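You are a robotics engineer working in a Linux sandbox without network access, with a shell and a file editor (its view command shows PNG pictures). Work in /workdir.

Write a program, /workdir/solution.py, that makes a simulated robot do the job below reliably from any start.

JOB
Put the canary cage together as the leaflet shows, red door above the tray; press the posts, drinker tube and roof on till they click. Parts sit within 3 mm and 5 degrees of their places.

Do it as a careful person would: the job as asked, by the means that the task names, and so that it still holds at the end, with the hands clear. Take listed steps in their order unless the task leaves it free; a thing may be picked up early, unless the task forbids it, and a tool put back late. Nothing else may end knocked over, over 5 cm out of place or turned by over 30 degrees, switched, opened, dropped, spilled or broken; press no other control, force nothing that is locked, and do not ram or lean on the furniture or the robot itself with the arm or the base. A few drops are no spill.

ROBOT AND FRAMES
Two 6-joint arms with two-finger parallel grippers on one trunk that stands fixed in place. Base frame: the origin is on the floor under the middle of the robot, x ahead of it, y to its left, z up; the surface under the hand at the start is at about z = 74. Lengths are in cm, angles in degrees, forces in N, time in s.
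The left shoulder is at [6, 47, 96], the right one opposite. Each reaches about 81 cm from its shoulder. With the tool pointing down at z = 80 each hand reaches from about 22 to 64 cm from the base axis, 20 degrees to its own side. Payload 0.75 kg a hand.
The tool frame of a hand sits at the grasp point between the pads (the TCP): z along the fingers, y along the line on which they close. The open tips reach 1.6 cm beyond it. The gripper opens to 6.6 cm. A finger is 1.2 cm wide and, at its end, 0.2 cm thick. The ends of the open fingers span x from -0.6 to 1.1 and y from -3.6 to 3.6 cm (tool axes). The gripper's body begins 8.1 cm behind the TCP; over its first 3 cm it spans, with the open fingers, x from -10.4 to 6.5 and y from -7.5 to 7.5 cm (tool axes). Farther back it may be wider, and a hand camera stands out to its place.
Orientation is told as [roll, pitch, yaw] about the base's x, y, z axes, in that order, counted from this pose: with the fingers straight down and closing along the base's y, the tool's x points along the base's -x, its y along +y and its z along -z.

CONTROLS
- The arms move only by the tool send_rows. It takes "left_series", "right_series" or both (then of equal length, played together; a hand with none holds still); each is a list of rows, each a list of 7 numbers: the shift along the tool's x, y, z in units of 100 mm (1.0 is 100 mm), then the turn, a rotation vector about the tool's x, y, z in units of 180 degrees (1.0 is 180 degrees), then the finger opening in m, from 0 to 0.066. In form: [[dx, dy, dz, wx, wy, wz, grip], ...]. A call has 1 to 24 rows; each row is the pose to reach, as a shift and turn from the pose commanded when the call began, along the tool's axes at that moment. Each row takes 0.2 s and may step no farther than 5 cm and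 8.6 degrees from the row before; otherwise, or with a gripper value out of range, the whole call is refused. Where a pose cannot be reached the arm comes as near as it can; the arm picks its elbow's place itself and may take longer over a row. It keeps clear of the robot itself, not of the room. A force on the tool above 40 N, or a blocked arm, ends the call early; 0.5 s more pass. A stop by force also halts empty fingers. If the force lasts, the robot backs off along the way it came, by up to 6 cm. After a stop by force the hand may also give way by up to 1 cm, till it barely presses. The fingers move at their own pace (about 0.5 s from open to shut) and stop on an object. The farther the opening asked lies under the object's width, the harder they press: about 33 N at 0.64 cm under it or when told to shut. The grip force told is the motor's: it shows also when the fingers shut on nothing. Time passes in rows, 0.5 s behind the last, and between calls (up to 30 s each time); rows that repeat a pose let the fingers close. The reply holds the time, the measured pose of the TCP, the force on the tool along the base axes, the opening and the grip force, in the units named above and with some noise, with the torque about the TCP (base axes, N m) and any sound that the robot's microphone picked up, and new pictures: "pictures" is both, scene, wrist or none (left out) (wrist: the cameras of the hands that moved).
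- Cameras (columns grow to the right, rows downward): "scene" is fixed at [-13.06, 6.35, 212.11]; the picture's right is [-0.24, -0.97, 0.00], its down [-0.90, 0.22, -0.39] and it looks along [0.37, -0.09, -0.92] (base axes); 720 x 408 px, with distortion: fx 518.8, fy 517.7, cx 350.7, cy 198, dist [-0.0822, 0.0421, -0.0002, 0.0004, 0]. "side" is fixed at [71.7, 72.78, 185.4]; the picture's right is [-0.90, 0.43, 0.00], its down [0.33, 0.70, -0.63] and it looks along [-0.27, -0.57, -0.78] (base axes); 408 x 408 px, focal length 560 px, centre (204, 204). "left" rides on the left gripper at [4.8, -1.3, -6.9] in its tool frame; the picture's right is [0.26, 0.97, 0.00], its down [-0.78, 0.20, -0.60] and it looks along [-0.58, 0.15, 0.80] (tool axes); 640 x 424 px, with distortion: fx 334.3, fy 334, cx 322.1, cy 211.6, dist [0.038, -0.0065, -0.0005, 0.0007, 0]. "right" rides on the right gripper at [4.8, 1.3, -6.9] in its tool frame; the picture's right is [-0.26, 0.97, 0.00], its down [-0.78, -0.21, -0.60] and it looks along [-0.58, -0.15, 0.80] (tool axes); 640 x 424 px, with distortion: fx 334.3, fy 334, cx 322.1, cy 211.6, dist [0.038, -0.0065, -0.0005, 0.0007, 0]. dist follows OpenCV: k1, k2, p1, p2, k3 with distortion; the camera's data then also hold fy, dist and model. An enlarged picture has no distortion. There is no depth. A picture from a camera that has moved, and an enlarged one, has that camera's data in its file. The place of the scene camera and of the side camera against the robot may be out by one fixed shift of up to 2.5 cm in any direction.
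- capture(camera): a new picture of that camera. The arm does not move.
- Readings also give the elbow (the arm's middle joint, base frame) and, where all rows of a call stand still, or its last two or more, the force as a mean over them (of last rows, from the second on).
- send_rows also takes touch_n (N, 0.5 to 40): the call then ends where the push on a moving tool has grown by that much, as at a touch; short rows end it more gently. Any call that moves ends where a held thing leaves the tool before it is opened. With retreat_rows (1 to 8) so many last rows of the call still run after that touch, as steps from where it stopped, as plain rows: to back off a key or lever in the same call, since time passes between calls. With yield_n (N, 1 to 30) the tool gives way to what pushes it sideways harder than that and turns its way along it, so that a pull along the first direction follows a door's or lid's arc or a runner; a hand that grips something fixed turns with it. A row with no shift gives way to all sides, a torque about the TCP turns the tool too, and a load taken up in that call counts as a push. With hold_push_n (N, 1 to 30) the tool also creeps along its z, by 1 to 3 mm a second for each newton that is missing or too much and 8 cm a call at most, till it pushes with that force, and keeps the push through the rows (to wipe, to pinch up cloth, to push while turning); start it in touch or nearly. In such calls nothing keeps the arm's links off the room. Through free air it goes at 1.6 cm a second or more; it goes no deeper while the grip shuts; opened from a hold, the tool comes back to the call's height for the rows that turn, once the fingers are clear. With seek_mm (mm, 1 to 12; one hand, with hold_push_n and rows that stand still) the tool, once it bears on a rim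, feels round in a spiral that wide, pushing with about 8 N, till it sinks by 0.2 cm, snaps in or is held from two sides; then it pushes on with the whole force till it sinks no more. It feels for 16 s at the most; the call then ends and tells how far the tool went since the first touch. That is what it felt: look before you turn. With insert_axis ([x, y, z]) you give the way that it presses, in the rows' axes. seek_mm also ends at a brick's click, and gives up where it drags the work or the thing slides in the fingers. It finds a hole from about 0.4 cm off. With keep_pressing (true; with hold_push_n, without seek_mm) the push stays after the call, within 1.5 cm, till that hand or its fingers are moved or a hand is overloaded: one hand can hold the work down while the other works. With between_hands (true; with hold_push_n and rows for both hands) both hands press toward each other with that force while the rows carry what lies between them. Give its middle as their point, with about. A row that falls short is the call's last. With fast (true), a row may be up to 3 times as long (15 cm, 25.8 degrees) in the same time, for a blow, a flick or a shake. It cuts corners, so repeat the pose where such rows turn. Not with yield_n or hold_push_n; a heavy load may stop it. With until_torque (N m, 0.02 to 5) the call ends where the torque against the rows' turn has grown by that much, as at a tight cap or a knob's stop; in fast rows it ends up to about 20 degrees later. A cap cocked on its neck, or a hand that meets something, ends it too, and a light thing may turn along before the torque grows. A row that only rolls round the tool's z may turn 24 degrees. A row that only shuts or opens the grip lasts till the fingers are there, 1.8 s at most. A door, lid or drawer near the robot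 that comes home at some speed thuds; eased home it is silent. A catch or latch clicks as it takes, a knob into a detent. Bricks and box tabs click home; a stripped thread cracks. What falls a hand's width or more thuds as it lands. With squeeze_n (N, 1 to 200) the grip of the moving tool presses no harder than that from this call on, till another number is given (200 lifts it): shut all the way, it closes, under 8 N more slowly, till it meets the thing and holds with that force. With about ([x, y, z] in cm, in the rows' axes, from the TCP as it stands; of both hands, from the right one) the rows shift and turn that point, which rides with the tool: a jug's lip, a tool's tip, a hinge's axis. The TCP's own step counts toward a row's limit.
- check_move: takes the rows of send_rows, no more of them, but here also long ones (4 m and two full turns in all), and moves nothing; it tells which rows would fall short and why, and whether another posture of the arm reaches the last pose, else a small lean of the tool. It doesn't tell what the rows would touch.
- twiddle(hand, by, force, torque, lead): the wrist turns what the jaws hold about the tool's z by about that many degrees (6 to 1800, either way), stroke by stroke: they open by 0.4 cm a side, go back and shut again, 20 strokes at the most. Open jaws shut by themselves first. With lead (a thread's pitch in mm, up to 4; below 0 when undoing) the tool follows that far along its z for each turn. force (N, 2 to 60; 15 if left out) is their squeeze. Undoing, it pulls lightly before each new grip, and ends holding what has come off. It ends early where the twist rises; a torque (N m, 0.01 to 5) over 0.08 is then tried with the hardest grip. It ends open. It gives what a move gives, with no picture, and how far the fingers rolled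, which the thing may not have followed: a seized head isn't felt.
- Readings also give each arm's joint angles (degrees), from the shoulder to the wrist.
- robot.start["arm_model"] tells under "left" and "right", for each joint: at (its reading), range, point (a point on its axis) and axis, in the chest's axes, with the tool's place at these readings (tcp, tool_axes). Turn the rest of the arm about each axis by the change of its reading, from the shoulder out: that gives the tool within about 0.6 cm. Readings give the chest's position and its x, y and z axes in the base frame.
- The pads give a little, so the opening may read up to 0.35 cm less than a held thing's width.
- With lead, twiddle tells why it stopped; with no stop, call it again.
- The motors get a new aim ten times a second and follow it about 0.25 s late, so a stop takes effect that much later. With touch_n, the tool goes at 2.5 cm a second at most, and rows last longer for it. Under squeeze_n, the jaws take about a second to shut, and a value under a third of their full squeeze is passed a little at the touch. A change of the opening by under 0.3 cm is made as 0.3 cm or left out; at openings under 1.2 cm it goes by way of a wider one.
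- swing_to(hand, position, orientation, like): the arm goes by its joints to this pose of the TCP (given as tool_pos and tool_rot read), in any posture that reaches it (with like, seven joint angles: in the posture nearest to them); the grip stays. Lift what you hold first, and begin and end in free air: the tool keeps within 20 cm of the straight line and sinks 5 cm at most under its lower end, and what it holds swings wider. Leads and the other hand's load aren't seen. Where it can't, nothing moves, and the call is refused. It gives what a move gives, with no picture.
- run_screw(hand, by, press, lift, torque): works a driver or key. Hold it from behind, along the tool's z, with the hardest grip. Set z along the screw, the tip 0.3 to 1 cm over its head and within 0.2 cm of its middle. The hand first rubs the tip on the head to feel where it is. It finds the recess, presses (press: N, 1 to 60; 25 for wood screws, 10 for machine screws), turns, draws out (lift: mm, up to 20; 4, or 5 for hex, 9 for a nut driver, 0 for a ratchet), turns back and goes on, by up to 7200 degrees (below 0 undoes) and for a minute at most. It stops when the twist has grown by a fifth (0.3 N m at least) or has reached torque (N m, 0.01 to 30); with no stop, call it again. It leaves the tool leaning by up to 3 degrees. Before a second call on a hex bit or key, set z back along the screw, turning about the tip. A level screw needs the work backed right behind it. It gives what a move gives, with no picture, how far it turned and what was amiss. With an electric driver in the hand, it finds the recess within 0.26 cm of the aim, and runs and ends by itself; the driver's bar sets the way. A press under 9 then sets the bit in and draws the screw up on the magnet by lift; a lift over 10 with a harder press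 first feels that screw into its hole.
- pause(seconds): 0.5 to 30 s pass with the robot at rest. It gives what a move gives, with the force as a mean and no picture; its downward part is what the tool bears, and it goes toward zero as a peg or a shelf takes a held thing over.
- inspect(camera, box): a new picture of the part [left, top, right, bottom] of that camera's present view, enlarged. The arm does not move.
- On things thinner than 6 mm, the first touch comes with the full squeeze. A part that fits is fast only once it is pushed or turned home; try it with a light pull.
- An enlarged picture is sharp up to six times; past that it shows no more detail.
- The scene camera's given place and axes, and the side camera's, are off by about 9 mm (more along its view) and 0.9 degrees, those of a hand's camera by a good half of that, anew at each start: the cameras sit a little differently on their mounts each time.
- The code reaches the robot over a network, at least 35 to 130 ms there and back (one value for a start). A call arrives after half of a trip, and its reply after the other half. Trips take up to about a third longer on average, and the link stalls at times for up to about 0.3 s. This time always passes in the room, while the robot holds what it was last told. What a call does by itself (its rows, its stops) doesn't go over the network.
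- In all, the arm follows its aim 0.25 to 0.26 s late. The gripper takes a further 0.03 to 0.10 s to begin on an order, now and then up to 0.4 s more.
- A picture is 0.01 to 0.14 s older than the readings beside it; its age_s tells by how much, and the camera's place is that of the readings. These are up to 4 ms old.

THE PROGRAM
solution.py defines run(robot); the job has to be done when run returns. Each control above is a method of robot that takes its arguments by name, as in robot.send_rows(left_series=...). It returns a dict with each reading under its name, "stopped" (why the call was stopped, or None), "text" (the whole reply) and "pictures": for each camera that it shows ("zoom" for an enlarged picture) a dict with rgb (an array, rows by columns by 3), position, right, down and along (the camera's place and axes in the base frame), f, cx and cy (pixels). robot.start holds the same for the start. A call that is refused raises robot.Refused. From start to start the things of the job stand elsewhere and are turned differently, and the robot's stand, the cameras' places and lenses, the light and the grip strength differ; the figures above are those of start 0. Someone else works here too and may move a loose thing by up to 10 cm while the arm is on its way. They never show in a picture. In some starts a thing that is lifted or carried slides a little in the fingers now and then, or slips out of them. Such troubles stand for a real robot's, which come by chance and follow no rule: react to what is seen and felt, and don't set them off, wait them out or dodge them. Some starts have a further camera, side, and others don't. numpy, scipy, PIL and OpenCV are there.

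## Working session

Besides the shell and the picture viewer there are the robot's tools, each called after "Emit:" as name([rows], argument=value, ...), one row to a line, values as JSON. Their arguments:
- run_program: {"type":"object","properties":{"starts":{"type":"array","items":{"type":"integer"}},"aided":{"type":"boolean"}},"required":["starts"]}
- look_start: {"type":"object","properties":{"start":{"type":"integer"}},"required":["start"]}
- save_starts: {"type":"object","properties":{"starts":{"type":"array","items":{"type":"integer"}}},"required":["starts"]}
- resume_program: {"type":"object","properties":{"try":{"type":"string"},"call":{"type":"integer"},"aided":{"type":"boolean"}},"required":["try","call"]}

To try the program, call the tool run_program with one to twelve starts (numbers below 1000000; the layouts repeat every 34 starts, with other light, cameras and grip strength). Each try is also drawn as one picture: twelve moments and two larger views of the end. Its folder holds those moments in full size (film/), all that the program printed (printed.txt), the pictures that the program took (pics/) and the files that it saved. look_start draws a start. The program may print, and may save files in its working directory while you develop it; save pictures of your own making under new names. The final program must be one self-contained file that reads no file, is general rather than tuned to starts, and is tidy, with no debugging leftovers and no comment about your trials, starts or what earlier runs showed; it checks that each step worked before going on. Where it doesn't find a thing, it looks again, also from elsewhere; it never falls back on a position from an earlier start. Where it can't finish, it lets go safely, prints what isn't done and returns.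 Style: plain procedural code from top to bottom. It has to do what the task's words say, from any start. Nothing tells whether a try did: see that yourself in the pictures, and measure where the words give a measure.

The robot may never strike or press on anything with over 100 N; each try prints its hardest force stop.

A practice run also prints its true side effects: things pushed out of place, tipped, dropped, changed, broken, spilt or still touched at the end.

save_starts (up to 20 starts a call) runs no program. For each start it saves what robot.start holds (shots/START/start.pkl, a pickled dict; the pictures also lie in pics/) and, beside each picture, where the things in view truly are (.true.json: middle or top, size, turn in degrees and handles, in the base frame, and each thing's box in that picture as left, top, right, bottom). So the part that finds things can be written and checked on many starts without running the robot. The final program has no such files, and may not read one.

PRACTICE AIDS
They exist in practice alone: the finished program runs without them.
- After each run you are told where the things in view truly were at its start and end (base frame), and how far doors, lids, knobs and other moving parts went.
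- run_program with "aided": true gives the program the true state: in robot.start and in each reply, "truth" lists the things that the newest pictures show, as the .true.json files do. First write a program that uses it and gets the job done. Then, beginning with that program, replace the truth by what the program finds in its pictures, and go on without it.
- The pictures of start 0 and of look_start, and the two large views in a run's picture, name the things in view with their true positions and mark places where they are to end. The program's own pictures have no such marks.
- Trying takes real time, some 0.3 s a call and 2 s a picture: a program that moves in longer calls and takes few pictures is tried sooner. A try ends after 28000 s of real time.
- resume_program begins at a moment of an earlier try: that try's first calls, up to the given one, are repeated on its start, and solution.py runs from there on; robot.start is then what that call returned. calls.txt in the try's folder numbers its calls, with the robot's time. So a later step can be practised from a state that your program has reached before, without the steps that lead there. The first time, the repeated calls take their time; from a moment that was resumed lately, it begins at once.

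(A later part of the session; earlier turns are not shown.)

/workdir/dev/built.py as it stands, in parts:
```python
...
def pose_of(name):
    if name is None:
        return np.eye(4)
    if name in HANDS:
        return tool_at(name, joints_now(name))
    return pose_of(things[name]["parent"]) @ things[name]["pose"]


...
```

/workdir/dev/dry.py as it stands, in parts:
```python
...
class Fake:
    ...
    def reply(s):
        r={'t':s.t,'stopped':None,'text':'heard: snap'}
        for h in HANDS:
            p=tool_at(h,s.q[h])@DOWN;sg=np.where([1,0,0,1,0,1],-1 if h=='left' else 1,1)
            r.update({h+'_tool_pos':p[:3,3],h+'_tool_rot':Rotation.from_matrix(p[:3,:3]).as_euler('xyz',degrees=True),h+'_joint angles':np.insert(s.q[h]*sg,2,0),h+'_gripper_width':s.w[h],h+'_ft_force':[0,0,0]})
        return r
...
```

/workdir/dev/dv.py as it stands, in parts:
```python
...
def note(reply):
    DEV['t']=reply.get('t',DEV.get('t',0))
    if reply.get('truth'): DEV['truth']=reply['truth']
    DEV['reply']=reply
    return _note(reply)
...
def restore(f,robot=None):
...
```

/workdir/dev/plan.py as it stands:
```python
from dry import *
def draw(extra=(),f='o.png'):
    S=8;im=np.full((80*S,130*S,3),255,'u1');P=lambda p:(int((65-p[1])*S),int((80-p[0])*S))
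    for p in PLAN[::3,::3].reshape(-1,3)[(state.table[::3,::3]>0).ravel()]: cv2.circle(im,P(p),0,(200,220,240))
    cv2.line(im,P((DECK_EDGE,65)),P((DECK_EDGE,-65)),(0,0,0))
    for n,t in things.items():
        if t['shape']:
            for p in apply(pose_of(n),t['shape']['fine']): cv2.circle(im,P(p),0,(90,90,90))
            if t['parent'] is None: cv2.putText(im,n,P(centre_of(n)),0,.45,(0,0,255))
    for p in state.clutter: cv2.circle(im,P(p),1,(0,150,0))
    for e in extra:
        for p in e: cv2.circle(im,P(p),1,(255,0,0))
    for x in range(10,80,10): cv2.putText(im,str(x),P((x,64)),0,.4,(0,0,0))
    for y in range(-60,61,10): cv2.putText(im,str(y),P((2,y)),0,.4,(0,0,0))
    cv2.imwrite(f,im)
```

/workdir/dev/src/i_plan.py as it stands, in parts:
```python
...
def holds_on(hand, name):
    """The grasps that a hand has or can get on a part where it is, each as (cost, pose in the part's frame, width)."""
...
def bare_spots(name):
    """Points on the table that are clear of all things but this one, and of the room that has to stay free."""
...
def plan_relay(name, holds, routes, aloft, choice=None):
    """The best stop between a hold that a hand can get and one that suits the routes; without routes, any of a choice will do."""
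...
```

```bash
cd /workdir/dev; cat src/h_survey.py; cat src/f_motion.py
```

```text
# ---------------------------------------------------------------- finding things on the table

CELL, UNSEEN = 0.4, -0.25
PLAN = np.stack(np.meshgrid(np.arange(0, 104, CELL), np.arange(-88, 80, CELL), TABLE, indexing="ij"), -1)[:, :, 0]
MAIN = {"base": GREEN, "roof": GREEN, "post rack": GREEN, "panel rack": WHITE, "tray": WHITE, "grille": WHITE,
        "feeder": YELLOW, "foot": BLUE, "tube": PALE, "perch rack": PINE, "cuttlebone": WHITE, "post": GREEN,
        "clip panel": WHITE, "door panel": WHITE, "end panel": WHITE, "perch": PINE}
TWO_WAY = ("roof", "post rack", "grille", "cuttlebone", "post", "perch")
LOOK_ALIKES = {"post rack": [shift(y=5), shift(y=-5)], "feeder": [FLIPS["feeder"]], "tray": [shift(y=2) @ turn("z", 180)]}


def cells_of(points):
    return np.round((points[:, :2] - PLAN[0, 0, :2]) / CELL).astype(int)


def loose(names):
    return [name for name in names if name in things and things[name]["shape"] and things[name]["parent"] is None]


def lying(kind, *turns):
    """Poses in which a part rests on the table over the origin, one for each turn."""
    corners = SHAPES[kind]["corners"]
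    spots = [apply(pose, corners) for pose in turns]
    return [shift(*-(s.min(0) + s.max(0))[:2] / 2, -s[:, 2].min()) @ pose for s, pose in zip(spots, turns)]


@lru_cache(maxsize=None)
def rests_of(kind):
    """The poses in which a part can lie on the table; it starts in the first."""
    upright, sides = turn("x", 0), [turn("x", 90), turn("x", 180), turn("y", 90), turn("y", -90)]
    turns = {"tube": [sides[0], upright, sides[1]], "cuttlebone": [upright, sides[0]], "post": sides[:1], "feeder": [upright, *sides],
             "foot": [upright, *(turn("y", 90) @ turn("z", roll) for roll in (-12.5, -167.5))]}
    return lying(kind, *turns.get(kind, sides[:1] if kind.endswith("panel") else [upright]))


@lru_cache(maxsize=None)
def filled(rack, names):
    parts = [moved(post_solids() if rack == "post rack" else SHAPES[kind_of(name)]["solids"], RACKED[rack][name]) for name in names]
    unseen = [moved(SHAPES[kind_of(name)]["unseen"], RACKED[rack][name]) for name in names]
    return make_shape(SHAPES[rack]["solids"] + sum(parts, []), 0.5, sum(unseen, []))


def left_in(rack):
    return tuple(name for name in RACKED.get(rack, ()) if name not in things or things[name]["parent"] == rack)


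def look_of(kind):
    """The shape by which a thing is first found: a rack with its parts in it."""
    return filled(kind, left_in(kind)) if kind in RACKED else SHAPES[kind]


def table_view(pics, colour, without):
    """One camera's pictures laid on the table's plane: how well each cell suits a thing of a colour, and its surround."""
    eye = pose_of(pics[0]["camera"])
    rays = apply(inv(eye), PLAN)
    bodies = [(shape.get("whole", shape), pose) for shape, pose in bodies_from(eye, without)]
    met = first_hit(bodies, rays[::2, ::2].reshape(-1, 3))[1].reshape(rays[::2, ::2].shape[:2])
    hidden = cv2.dilate(np.kron((met >= 0) & ((met != WOOD) | (colour == PINE)), np.ones((2, 2), "u1")), np.ones((3, 3)))
    inner, outer = np.full(hidden.shape, UNSEEN, "f4"), np.full(hidden.shape, 0.2, "f4")
    for pic in pics:
        pixels = project(pic, rays)
        shown = (hidden == 0) & (rays[..., 2] > 1) & (pixels > 0).all(2) & (pixels < pic["size"] - 1).all(2)
        if shown.any():
            blur = 0.3 * CELL * pic["f"][0] / np.median(rays[..., 2][shown])
            own, wood = (sample(cv2.GaussianBlur(pic["tints"][c], (0, 0), blur), pixels)[shown] for c in (colour, WOOD))
            inner[shown], outer[shown] = 2 * own - 1, 0.8 * wood + 0.2 - 1.6 * own
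    return inner, outer


def outline(shape, middle, pose, colour, spot, half):
    """The cells round middle that the shape's solids of one colour cover as seen from spot, and those next to them."""
    masks = np.zeros((2, 6 * half + 3, 6 * half + 3), "u1")
    solids, points = shape["whole"]["solids"], apply(pose, shape["whole"]["corners"]) + middle
    flat = spot[:2] + (points[:, :2] - spot[:2]) * (spot[2] - TABLE) / np.maximum(spot[2] - points[:, 2:], 2)
    cells = np.round(((flat - middle[:2]) / CELL + half)[:, ::-1] * 24 + 8).astype("i4")
    first = 0
    for k, part in enumerate(solids):
        own = part["colour"] == (WOOD if colour == PINE else colour) and k < len(shape["solids"])
        corners, first = cells[first:first + len(part["points"])], first + len(part["points"])
        cv2.fillConvexPoly(masks[int(own)], cv2.convexHull(corners), 255, shift=3)
    rest, inside = (cv2.resize(mask, (2 * half + 1,) * 2, interpolation=cv2.INTER_AREA).astype("f4") / 255 for mask in masks)
    inside = inside ** 2
    return inside, (cv2.dilate(inside, np.ones((9, 9))) - cv2.dilate(inside, np.ones((3, 3)))) * (1 - 0.7 * rest)


def search(pics, name, near=None, within=0.0):
    """Poses on the table at which a thing might show in one camera's pictures, the best first.

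    Near a given point they differ in their turn; else they lie at different places."""
    kind, spot = kind_of(name), pose_of(pics[0]["camera"])[:3, 3]
    shape, colour = look_of(kind), MAIN[kind]
    views = table_view(pics, colour, family_of(name))
    if kind in ("post rack", "panel rack"):
        views = cv2.dilate(views[0], np.ones((2, 2))), views[1]
    size = int(2 * radius_of(shape) / CELL) | 1
    zone = (PLAN[..., 0] > 10) & (PLAN[..., 0] < 72) if near is None else norm(PLAN[..., :2] - near[:2], axis=2) < within
    zone &= cv2.blur((views[0] > 0).astype("f4"), (size, size)) > min(0.03, 35 / size ** 2)
    zone &= cv2.blur((views[1] > 0.6).astype("f4"), (max(size + 12, 55),) * 2) > 0.15
    rests = rests_of(kind) if name in things else rests_of(kind)[:1]
    side, found = 40 if spot[2] > TABLE + 80 else 20, []
    for i, j, (k, rest) in itertools.product(range(0, PLAN.shape[0], side), range(0, PLAN.shape[1], side), enumerate(rests)):
        cells = np.argwhere(zone[i:i + side, j:j + side]) + (i, j)
        if not len(cells):
            continue
        (top, left), (bottom, right) = cells.min(0), cells.max(0) + 1
        middle, corners = PLAN[(top + bottom - 1) // 2, (left + right - 1) // 2], apply(rest, shape["corners"])
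        grow = (spot[2] - TABLE) / max(spot[2] - TABLE - corners[:, 2].max(), 8)
        half = int((norm(corners[:, :2], axis=1).max() * grow + norm(middle[:2] - spot[:2]) * (grow - 1)) / CELL) + 6
        maps = [np.pad(view, half)[top:bottom + 2 * half, left:right + 2 * half] for view in views]
        for yaw in range(0, 180 if kind in TWO_WAY else 360, 6 if kind == "panel rack" else 10 if size > 25 else 20):
            pose = turn("z", yaw) @ rest
            kernels = outline(shape, middle, pose, colour, spot, half)
            inside = cv2.matchTemplate(maps[0], kernels[0] / (kernels[0].sum() + 1e-6), cv2.TM_CCORR)
            if inside.max() < (-0.9 if size > 25 else -0.7):
                break
            if inside.max() < -0.4:
                continue
            around = cv2.matchTemplate(maps[1], kernels[1] / (kernels[1].sum() + 1e-6), cv2.TM_CCORR)
            score = np.where(zone[top:bottom, left:right], np.minimum(inside, around) * 0.6 + (inside + around) * 0.2, -1)
            a, b = np.unravel_index(score.argmax(), score.shape)
            found.append((score[a, b], k, shift(*PLAN[top + a, left + b]) @ pose))
    best, counts = [], [0] * len(rests)
    for _, k, pose in sorted(found, key=lambda option: -option[0]):
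        if counts[k] < 5 and all(gap(pose, other)[0] > 6 or near is not None and gap(pose, other)[1] > 35 for other in best):
            best.append(pose)
            counts[k] += 1
    return best


def likeliest(pic, name, candidates):
    """Fits each candidate pose in a picture, then the look-alikes of the best.

    Gives the fit with most to show for it, and its share of edges found."""
    eye, shape = pose_of(pic["camera"]), look_of(kind_of(name))
    others, lean = bodies_from(eye, family_of(name)), 4 if name in state.fallen else 1

    def fitted(pose):
        upright = frame(pose[:3, :3].T, middle_of(shape))
        cov = spread((0.5, 0.5, 0.3), (lean, lean, 5 if radius_of(shape) > 5 else 12), upright)
        found, _, share, length = best_fit(pic, shape, inv(eye) @ pose, cov, others)
        return (share - 0.3) * np.sqrt(length), eye @ found, share

    best = max(map(fitted, candidates), key=lambda fit: fit[0])
    return max([best] + [fitted(best[1] @ way) for way in LOOK_ALIKES.get(kind_of(name), ())], key=lambda fit: fit[0])[1:]


def put_on_table(pic, name, found):
    """Starts anew with a thing that a picture shows at about this pose, resting on the table."""
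    kind, known = kind_of(name), name == "base" and name in things and things[name]["votes"] > SURE / 2
    if known and gap(found, pose_of(name))[1] > 90:
        found = found @ FLIPS[name]
    rest = max(rests_of(kind), key=lambda rest: rest[2, :3] @ found[2, :3])
    pose = shift(*(found @ inv(rest))[:2, 3], TABLE) @ turn("z", yaw_of(found @ inv(rest))) @ rest
    high, lean = (0.7, 5) if name in state.fallen and kind in ("post", "perch") else (0.04, 0.15)
    add_thing(name, look_of(kind), None, pose, spread((4, 4, high), (lean, lean, 15), inv(rest)))
    things[name]["votes"] = SURE * known
    for part in left_in(name):
        forget(part)
    sight(pic, name, 0.2, found)
    things[name]["shape"] = SHAPES[kind]
    for part in left_in(name):
        slack = ((0.3, 0.05, 0.04), (1.5, 0.2, 0.2)) if "panel" in name else ((0.08, 0.08, 0.04), (0.5, 0.5, 1))
        add_thing(part, SHAPES[kind_of(part)], name, RACKED[name][part], spread(*slack))


def spot(pics, name, near=None, within=0.0):
    """Seeks a thing in the pictures that a camera has just taken, and checks the likely places in enlarged ones."""
    camera, shape, finds = pics[0]["camera"].split()[0], look_of(kind_of(name)), []
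    for place in search(pics, name, near, within)[:1 if near is not None else 4]:
        focus = apply(place, middle_of(shape))
        pic = take_picture(camera, focus, radius_of(shape) + 3)
        found, share = likeliest(pic, name, [place] + search([pic], name, focus, 3.0))
        finds.append((share, len(finds), pic, found))
        if share > 0.5:
            break
    log("spot", camera, name, [round(float(f[0]), 2) for f in finds])
    if not finds or max(finds)[0] < 0.42:
        return False
    put_on_table(max(finds)[2], name, max(finds)[3])
    return True


def draw_back():
    for hand in free_hands():
        park(hand, 105)


def overview():
    """Pictures of the whole table from the scene camera, with the free arms drawn back."""
    draw_back()
    return [take_picture("scene"), *(take_picture("scene", (42, y, TABLE), 32) for y in (-35, 20))]


def forget(name):
    if name in things:
        things[name]["shape"] = None


def lose(name):
    """Gives a thing up for lost, somewhere on the table. What falls from a hand may come to lean on something."""
    if name in things:
        if things[name]["parent"] in HANDS:
            state.fallen.add(name)
        put_thing(name, None, pose_of(name), spread(3, 20))
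        forget(name)


def back_in_rack(name):
    """Whether a part that was lost stands in its place in its rack, as after a short fall."""
    for rack in (rack for rack in RACKED if name in RACKED[rack]):
        slack = {"panel rack": ((1.2, 0.05, 0.1), (3, 0.5, 0.3)), "post rack": (0.1, 2), "perch rack": ((0.1, 1.2, 0.1), 1)}[rack]
        add_thing(name, SHAPES[kind_of(name)], rack, RACKED[rack][name], spread(*slack))
        middle = apply(pose_of(name), middle_of(things[name]["shape"]))
        seen = measure([name], rack, [middle], radius_of(things[name]["shape"]) + 2, 0.03, free_hands(), most=3)[name]
        if seen.count(True) > seen.count(False):
            return True
        lose(name)
    return False


def find(name):
    """Finds a thing anywhere on the table: from above, and else with the hands' cameras, place by place."""
    before = pose_of(name)[:3, 3] if name in things else None
    lose(name)
    draw_back()
    if back_in_rack(name) or spot(overview(), name):
        return
    places = [(x, y, TABLE) for x in (20, 42) for y in (-50, -25, 0, 25, 45)]
    for place in places if before is None else [before] + sorted(places, key=lambda place: norm(place - before)):
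        hand = min(HANDS, key=lambda hand: norm(SHOULDER[hand] - place) + 100 * (arms[hand]["holds"] is not None))
        views = viewpoints(hand, np.array(place), 14, room_for(hand), (50, 65))
        path = next(filter(None, (find_path(hand, q, room_for(hand)) for _, q in views[:5])), None)
        if path:
            run_path(hand, path)
            if spot([take_picture(hand)], name, np.array(place), 22):
                return
    raise Trouble(f"the {kind_of(name)} was not found")


def map_table(pics):
    """Notes how far each cell lies inside the table's edge, and points over whatever else stands at its back and sides."""
    inner, outer = table_view(pics, BLACK, ())
    top = cv2.morphologyEx((outer > 0.7).astype("u1"), cv2.MORPH_OPEN, np.ones((7, 7)))
    _, labels, sizes, _ = cv2.connectedComponentsWithStats(top)
    cells = np.argwhere((labels > 0) & (sizes[labels, 4] > 0.3 * sizes[1:, 4].max()))
    cells = np.vstack([cells, *(cells_of(apply(pose_of(name), things[name]["shape"]["corners"])) for name in loose(things))])
    top = cv2.fillConvexPoly(np.zeros_like(top), cv2.convexHull(cells[:, ::-1].astype("i4")), 1)
    state.table = cv2.distanceTransform(top, cv2.DIST_L2, 5) * CELL
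    strange = cv2.morphologyEx(((outer < 0.5) & (inner != UNSEEN)).astype("u1"), cv2.MORPH_OPEN, np.ones((11, 11)))
    strange &= (PLAN[..., 0] > 58) | (np.abs(PLAN[..., 1]) > 70) & (PLAN[..., 0] > 20)
    rim = (strange > cv2.erode(strange, np.ones((9, 9)))) & (PLAN[..., 0] < 85)
    state.clutter = np.vstack([PLAN[::4, ::4][rim[::4, ::4]] + (0, 0, z) for z in range(1, 28, 2)])


def survey():
    pics = overview()
    names = ["base", "roof", "post rack", "tray", "panel rack", "grille", "feeder 1", "feeder 2", "foot", "perch rack",
             "tube", "cuttlebone"]
    missing = [name for name in names if not spot(pics, name)]
    map_table(pics)
    return missing


def calibrate(hand):
    """Looks at the base from several postures, which tells how the arm's joints and its camera are off."""
    focus, slot = apply(pose_of("base"), (0, 0, 3)), arms[hand]["offset slot"]
    views = [q for _, q in viewpoints(hand, focus, 12, room_for(hand), (35, 55, 75), 20)]
    good = 0
    while views and good < 3:
        left = [np.trace(cov_after(hand, ["base"], focus, 12, q)[slot, slot]) * (1 + 0.05 * effort(joints_now(hand), q)) for q in views]
        path = find_path(hand, views.pop(int(np.argmin(left))), room_for(hand))
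        if path:
            run_path(hand, path)
            good += bool(sight(take_picture(hand, focus, 13), "base"))
    if not good:
        raise Trouble(f"the {hand} hand's camera does not find the base")


# ---------------------------------------------------------------- moving an arm

SAG = np.array([0, 0.026, 0.022, 0.055, 0.03, 0])
STICK = np.array([0.28, 0.1, 0.35, 0.15, 0.15, 0.22])
GAINS = np.array([43, 265, 227, 78, 37, 10.4])


def lags(hand, read):
    """How far past their angles the joints are aimed to bear the arm's weight, and their dead bands (degrees)."""
    links = link_poses(hand, read)
    twists = np.degrees(joint_twists(links))
    lever = -(twists[:3] - skew(apply(links[5], (0, 0, -10))) @ twists[3:])[2]
    band = STICK + arms[hand]["stick"] + np.abs(lever) * [0, 0.012, 0, 0, 0, 0]
    return arms[hand]["trim"] - SAG * lever, np.maximum(band, 0.05)


def give_for(hand, force, point):
    """How far past their angles the joints are aimed (degrees) so that the hand pushes with a force (N) at a point."""
    twists = np.degrees(joint_twists(link_poses(hand, joints_now(hand))))
    return np.degrees(force @ (twists[:3] - skew(point) @ twists[3:]) / 100 / GAINS)


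def has_lost(hand):
    """Whether the fingers have closed further than the part that they held lets them."""
    arm = arms[hand]
    return arm["holds"] is not None and arm["width"] < max(arm["span"] - 0.6, 0.35 * arm["span"])


def send(hand, poses):
    """Sends the tool's aim through these poses. False if the arm was stopped or fell short."""
    arm, poses, done = arms[hand], list(poses), True
    while poses:
        back, rows, last = inv(arm["aim"]), [], np.zeros(6)
        while poses and len(rows) < 24:
            row = untwist(back @ poses[0])
            over = max(norm(row[:3] - last[:3]) / 4.9, np.degrees(norm(row[3:] - last[3:])) / 8.4)
            if rows and (norm(row[3:]) > 2.6 or over > 1 and norm(row[3:]) > 1):
                break
            if over > 1:
                poses.insert(0, blend(arm["aim"], poses[0], 0.5))
                continue
            arm["aim"], last = poses.pop(0), row
            rows.append([*(row[:3] / 10).tolist(), *(row[3:] / np.pi).tolist(), arm["grip"] / 100])
        reply = note(state.robot.send_rows(**{hand + "_series": rows}))
        if reply["stopped"] or "out of reach" in reply["text"]:
            log(hand, "stopped:", reply["text"].split("\n")[-2:])
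            arm.update(aim=tool_at(hand, arm["read"]), adrift=True)
            if arm["holds"]:
                note(state.robot.pause(seconds=1))
            done, poses = False, []
        for side in filter(has_lost, HANDS):
            raise Trouble(f"the {kind_of(arms[side]['holds'])} has slipped out of the fingers")
    return done


def take_aim(hand):
    """In free air, gives the arm an aim that is known, at about the place where it stands."""
    arm = arms[hand]
    aim = tool_at(hand, arm["read"] + lags(hand, arm["read"])[0])
    angles = Rotation.from_matrix((aim @ DOWN)[:3, :3]).as_euler("xyz", degrees=True)
    try:
        note(state.robot.swing_to(hand=hand, position=aim[:3, 3].tolist(), orientation=angles.tolist()))
        arm.update(aim=aim, adrift=False)
    except state.robot.Refused:
        arm.update(aim=tool_at(hand, arm["read"]) if arm["aim"] is None else arm["aim"], adrift=True)


def follow(hand, path, free=True, press=None, hold=0):
    """Takes the joints through true angles, one set for each row, aiming past their sag and friction.

    Moves in free air teach the sag and the friction. With press, the aim also gives way for that force (N)."""
    arm = arms[hand]
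    reads = [arm["read"]] + [q - arm["offset"] - arm["flex"] for q in path]
    way, aims = np.zeros(6), []
    for k in range(1, len(reads)):
        way = np.clip((reads[min(k + 1, len(path))] - reads[max(k - 2, 0)]) / 0.06, -1, 1)
        sag, band = lags(hand, reads[k])
        aims.append(reads[k] + sag + way * band + (0 if press is None else press * k / len(path)))
    done = send(hand, [tool_at(hand, q) for q in aims + aims[-1:] * hold])
    if done and free:
        sag, band = lags(hand, arm["read"])
        rest = aims[-1] - arm["read"] - sag
        slid = (arm["read"] - reads[0]) * way > 0.1
        miss = np.clip(rest - np.where(slid, way * band, np.clip(rest, -band, band)), -0.8, 0.8)
        arm["trim"] = np.clip(arm["trim"] + 0.45 * miss, -1.2, 1.2)
        arm["stick"] = np.clip(arm["stick"] + 0.1 * miss * way * slid, -0.15, 0.4)
    return done


def line_to(hand, goal, pace=1.5, start=None):
    """True joint angles along a straight line of the tool, pace cm apart. None if a part is out of reach."""
    start = pose_of(hand) if start is None else start
    length, angle = gap(start, goal)
    count = int(max(length / pace, angle / (2.5 * pace))) + 1
    path = solve_joints(hand, np.array([blend(start, goal, k / count) for k in range(count + 1)]))
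    return list(path[1:]) if np.abs(np.diff(path, axis=0)).max() < 25 else None


def slide(hand, goal, pace=1.5, free=True):
    path = line_to(hand, goal, pace)
    if path is None:
        raise Trouble(f"the {hand} arm can't follow the line")
    return follow(hand, path, free)


def settle(hand, goal, tolerance, points=((0, 0, 0),), axes=np.eye(3), tries=5):
    """Corrects the tool in free air till its points read close to where they lie at goal, along some axes."""
    for k in range(tries):
        miss = norm((apply(pose_of(hand), points) - apply(goal, points)) @ axes.T, axis=1).max()
        log("   settle", hand, "%.3f" % miss)
        if miss < tolerance * (1 + 0.15 * k):
            return
        slide(hand, goal, 1.0)


def set_grip(hand, width, rows=3):
    arms[hand]["grip"] = float(np.clip(width, 0, 6.6))
    send(hand, [arms[hand]["aim"]] * rows)


# ---------------------------------------------------------------- keeping clear

def free_hands():
    return [hand for hand in HANDS if arms[hand]["holds"] is None]


def holder_of(name):
    while name in things:
        name = things[name]["parent"]
    return name


def room_for(hand, without=(), alone=False):
    """Points on everything that is in an arm's way."""
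    clouds = [apply(pose_of(name), thing["shape"]["cloud"]) for name, thing in things.items()
              if thing["shape"] and name not in without and (hand is None or holder_of(name) != hand)]
    clouds += [state.clutter, np.linspace((DECK_EDGE, -70, DECK), (DECK_EDGE, 70, DECK), 100)]
    if not alone:
        clouds += [apply(pose, shape["cloud"]) for shape, pose in arm_bodies(OTHER[hand])] + arms[OTHER[hand]]["needs"]
    points = np.asfortranarray(np.vstack(clouds))
    return {"points": points, "tree": cKDTree(points)}


def floor_gap(points):
    """How far points stay over the table, and over the robot's own deck."""
    over_deck = np.maximum(points[:, 0] - DECK_EDGE, points[:, 2] - DECK)
    return min(points[:, 2].min() - TABLE, over_deck.min())


def clearance(hand, q, room, width=None, load=None, fingers=True):
    """The least gap (cm, up to 4) between the arm at true angles q, or its load of points, and the room."""
    least, bodies = 4.0, arm_bodies(hand, q, width)
    for shape, pose in bodies:
        near = points_near(shape, pose, room["points"], 4)
        first = 0 if fingers or shape is not bodies[0][0] else len(shape["solids"]) - 1
        if len(near):
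            least = min(least, outside(shape, near)[first:].min())
        least = min(least, floor_gap(apply(pose, shape["corners"][16 if first else 0:])))
    if load is not None:
        points = apply(bodies[0][1], load)
        least = min(least, floor_gap(points), room["tree"].query(points, distance_upper_bound=5)[0].min() - 0.4)
    return least


def load_of(hand):
    """Points, in the tool's axes, on all that a hand carries."""
    clouds = [apply(inv(pose_of(hand)) @ pose_of(name), thing["shape"]["cloud"]) for name, thing in things.items()
              if thing["shape"] and holder_of(name) == hand]
    return np.vstack(clouds) if clouds else None


def sweep(hand, a, b):
    """How far (cm) the hand's farthest parts travel between two sets of joint angles, and how far it turns."""
    poses = [tool_at(hand, a + (b - a) * part) for part in np.linspace(0, 1, 7)]
    steps = np.array([gap(p, q) for p, q in zip(poses, poses[1:])]).max(0) * 6
    return steps[0], steps[1]


def leg_is_clear(hand, a, b, room, load, ends, margin):
    """Whether the arm keeps a margin from a to b; near the path's two ends it may be as close as it is there."""
    length, angle = sweep(hand, a, b)
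    count = int((length + 0.25 * angle) / (0.8 + 0.7 * margin)) + 2
    for k in sorted(range(count + 1), key=lambda k: abs(k - count / 2)):
        q = a + (b - a) * k / count
        need = min([margin] + [room_there + 0.04 * margin * np.abs(q - end).max() for end, room_there in ends]) - 0.25
        if clearance(hand, q, room, load=load) < need:
            return False
    return True


def raised(q, lift):
    return np.clip(q + lift * np.array([0, -1, 0.25, 0, 0.75, 0]), LOWEST, HIGHEST)


def ways_out(hand, end, clear, trail=()):
    """Short paths from a posture into freer air: along a line of the tool, then lifting the arm, or back along a trail."""
    tool = tool_at(hand, end)
    outs = [out for cm in (4, 9) for out in (tool @ shift(z=-cm), shift(z=cm) @ tool)] + [shift(3, 0, 3) @ tool]
    firsts = [[end]] + [[end, q] for q in (joints_for(hand, out) for out in outs) if q is not None and clear(end, q)]
    ways = list(enumerate(firsts))
    for k, way in enumerate(firsts[:1] + firsts[1:][-2:]):
        tops = [raised(way[-1], lift) for lift in (10, 22, 40)]
        tops += [raised(way[-1] + state.random.normal(size=6) * [15, 10, 15, 20, 20, 20], 20) for _ in range(3)]
        ways += [(2 + 2 * k + 1.5 * j, way + [q]) for j, q in enumerate(tops) if clear(way[-1], q)]
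    legs = list(itertools.takewhile(lambda leg: clear(*leg), zip([end, *trail], trail)))
    return ways + [(2 + k, [end, *trail[:k + 1]]) for k in range(len(legs))]


def find_path(hand, goal, room):
    start, load = joints_now(hand), load_of(hand)
    ends = [(q, clearance(hand, q, room, load=load)) for q in (start, goal)]
    for margin in (2.5, 1.4, 0.7) if ends[1][1] > 0.1 else ():
        def clear(a, b):
            return leg_is_clear(hand, a, b, room, load, ends, margin)

        if clear(start, goal):
            return [goal]
        pairs = itertools.product(ways_out(hand, start, clear, arms[hand]["trail"]), ways_out(hand, goal, clear))
        for (_, out), (_, back) in sorted(pairs, key=lambda pair: pair[0][0] + pair[1][0])[1:200]:
            if clear(out[-1], back[-1]):
                return out[1:] + back[::-1]
    return None


def run_path(hand, path):
    if arms[hand].get("adrift", True):
        take_aim(hand)
    rows, a = [], joints_now(hand)
    arms[hand]["trail"] = [*path[::-1], a]
    for b in path:
        length, angle = sweep(hand, a, b)
        count = int(max(length / 4.4, angle / 7.6)) + 1
        speeds = np.ones(count) if count < 3 else np.r_[0.5, np.ones(count - 1), 0.5]
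        rows += [a + (b - a) * part for part in np.cumsum(speeds) / speeds.sum()]
        a = b
    if not follow(hand, rows):
        raise Trouble(f"the {hand} arm was stopped on its way")


def rest_angles(hand, inward=25):
    return np.array([-inward if hand == "left" else inward, -55, 125, 0, 95, 0.0])


def path_to(hand, goal, remedy):
    """A clear way to true joint angles; where there is none, the remedy is tried first."""
    path = find_path(hand, goal, room_for(hand))
    if path is None:
        remedy()
        path = find_path(hand, goal, room_for(hand))
    if path is None:
        raise Trouble(f"no clear way for the {hand} arm")
    return path


def park(hand, inward=25):
    """Takes an arm to its rest; out of a tight spot, it goes back the way it came."""
    goal = rest_angles(hand, inward)
    if np.abs(joints_now(hand) - goal).max() > 8:
        run_path(hand, path_to(hand, goal, lambda: run_path(hand, arms[hand]["trail"])))


def travel(hand, goal):
    """Takes the arm to true joint angles by a clear way; the other arm makes room if it has to."""
    run_path(hand, path_to(hand, goal, lambda: arms[OTHER[hand]]["holds"] or park(OTHER[hand])))


def reserve(hand, poses):
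    """Keeps the other arm out of the room that an arm and its load need at these poses of the tool."""
    other, load = OTHER[hand], load_of(hand)
    needs = [apply(pose, shape["cloud"]) for q in solve_joints(hand, np.array(poses)) if not np.isnan(q).any()
             for shape, pose in arm_bodies(hand, q)] + [apply(pose, load) for pose in poses if load is not None]
    if needs and arms[other]["holds"] is None and clearance(other, joints_now(other), {"points": np.vstack(needs)}) < 2.5:
        park(other)
    arms[hand]["needs"] = needs
```

```bash
cd /workdir/dev; cat > t2.py <<'E'
import dry
from plan import *
restore('../runs/038_start149/cp/00177.4_trouble.pkl'); state.robot=Fake(); note(state.robot.reply())
sp=bare_spots('tube'); print(len(sp), sp[:,:2].tolist())
draw([state.keep_free, sp])
print(plan_relay('tube',{h:holds_on(h,'tube') for h in HANDS},None,False)['cost'])
print(inv(things['tube']['pose']), pose_of('tube'))
E
python t2.py
```

```text
149 [[22.0, -61.99999999999963], [22.0, -59.9999999999996], [22.0, -41.999999999999346], [22.0, -39.99999999999932], [22.0, -37.99999999999929], [22.0, -35.99999999999926], [22.0, -33.99999999999923], [22.0, -31.999999999999204], [22.0, -29.999999999999176], [22.0, -27.999999999999147], [22.0, -25.99999999999912], [22.0, -23.99999999999909], [22.0, -21.999999999999062], [24.0, -61.99999999999963], [24.0, -59.9999999999996], [24.0, -41.999999999999346], [24.0, -39.99999999999932], [24.0, -37.99999999999929], [24.0, -35.99999999999926], [24.0, -33.99999999999923], [24.0, -31.999999999999204], [24.0, -29.999999999999176], [24.0, -27.999999999999147], [24.0, -25.99999999999912], [24.0, -23.99999999999909], [24.0, -21.999999999999062], [26.0, -63.99999999999966], [26.0, -61.99999999999963], [26.0, -59.9999999999996], [26.0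, -37.99999999999929], [26.0, -35.99999999999926], [26.0, -33.99999999999923], [26.0, -31.999999999999204], [26.0, -29.999999999999176], [26.0, -27.999999999999147], [26.0, -25.99999999999912], [26.0, -23.99999999999909], [26.0, -21.999999999999062], [28.0, -63.99999999999966], [28.0, -61.99999999999963], [28.0, -59.9999999999996], [30.0, -63.99999999999966], [30.0, -61.99999999999963], [30.0, -59.9999999999996], [30.0, -57.999999999999574], [32.0, -63.99999999999966], [32.0, -61.99999999999963], [32.0, -59.9999999999996], [32.0, -57.999999999999574], [32.0, -55.999999999999545], [34.0, -63.99999999999966], [34.0, -61.99999999999963], [34.0, -59.9999999999996], [34.0, -57.999999999999574], [34.0, -55.999999999999545], [34.0, -53.99999999999952], [34.0, -51.99999999999949], [36.0, -63.99999999999966], [36.0, -61.99999999999963], [36.0, -59.9999999999996], [36.0, -57.999999999999574], [36.0, -55.999999999999545], [36.0, -53.99999999999952], [36.0, -51.99999999999949], [36.0, 46.000000000001904], [36.0, 48.00000000000193], [36.0, 50.00000000000196], [38.0, -63.99999999999966], [38.0, -61.99999999999963], [38.0, -59.9999999999996], [38.0, -57.999999999999574], [38.0, -55.999999999999545], [38.0, -53.99999999999952], [38.0, -51.99999999999949], [38.0, -49.99999999999946], [38.0, 48.00000000000193], [38.0, 50.00000000000196], [40.0, -63.99999999999966], [40.0, -61.99999999999963], [40.0, -59.9999999999996], [40.0, -57.999999999999574], [40.0, -55.999999999999545], [40.0, -53.99999999999952], [40.0, -51.99999999999949], [40.0, -49.99999999999946], [40.0, -47.99999999999943], [42.0, -63.99999999999966], [42.0, -61.99999999999963], [42.0, -59.9999999999996], [42.0, -57.999999999999574], [42.0, -55.999999999999545], [42.0, -53.99999999999952], [42.0, -51.99999999999949], [42.0, -49.99999999999946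], [42.0, -47.99999999999943], [44.0, -63.99999999999966], [44.0, -61.99999999999963], [44.0, -59.9999999999996], [44.0, -57.999999999999574], [44.0, -55.999999999999545], [44.0, -53.99999999999952], [44.0, -51.99999999999949], [44.0, -49.99999999999946], [44.0, -47.99999999999943], [46.0, -63.99999999999966], [46.0, -61.99999999999963], [46.0, -59.9999999999996], [46.0, -57.999999999999574], [46.0, -55.999999999999545], [46.0, -53.99999999999952], [46.0, -51.99999999999949], [46.0, -49.99999999999946], [46.0, -47.99999999999943], [48.0, -63.99999999999966], [48.0, -61.99999999999963], [48.0, -59.9999999999996], [48.0, -57.999999999999574], [48.0, -55.999999999999545], [48.0, -53.99999999999952], [48.0, -51.99999999999949], [48.0, -49.99999999999946], [48.0, -47.99999999999943], [50.0, -63.99999999999966], [50.0, -61.99999999999963], [50.0, -59.9999999999996], [50.0, -57.999999999999574], [50.0, -55.999999999999545], [50.0, -53.99999999999952], [50.0, -51.99999999999949], [50.0, -49.99999999999946], [50.0, -47.99999999999943], [52.0, -63.99999999999966], [52.0, -61.99999999999963], [52.0, -59.9999999999996], [52.0, -57.999999999999574], [52.0, -55.999999999999545], [52.0, -53.99999999999952], [52.0, -51.99999999999949], [52.0, -49.99999999999946], [52.0, -47.99999999999943], [54.0, -63.99999999999966], [54.0, -61.99999999999963], [54.0, -59.9999999999996], [54.0, -57.999999999999574], [54.0, -55.999999999999545], [54.0, -53.99999999999952], [54.0, -51.99999999999949], [54.0, -49.99999999999946], [54.0, -47.99999999999943]]
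inf
[[-0.   -1.   -0.   -0.  ]
 [ 0.    0.   -1.    0.84]
 [ 1.   -0.    0.    3.35]
 [ 0.    0.    0.    1.  ]] [[-0.36  0.   -0.93 51.25]
 [-0.93 -0.01  0.36 13.93]
 [-0.    1.    0.01 77.73]
 [ 0.    0.    0.    1.  ]]
```

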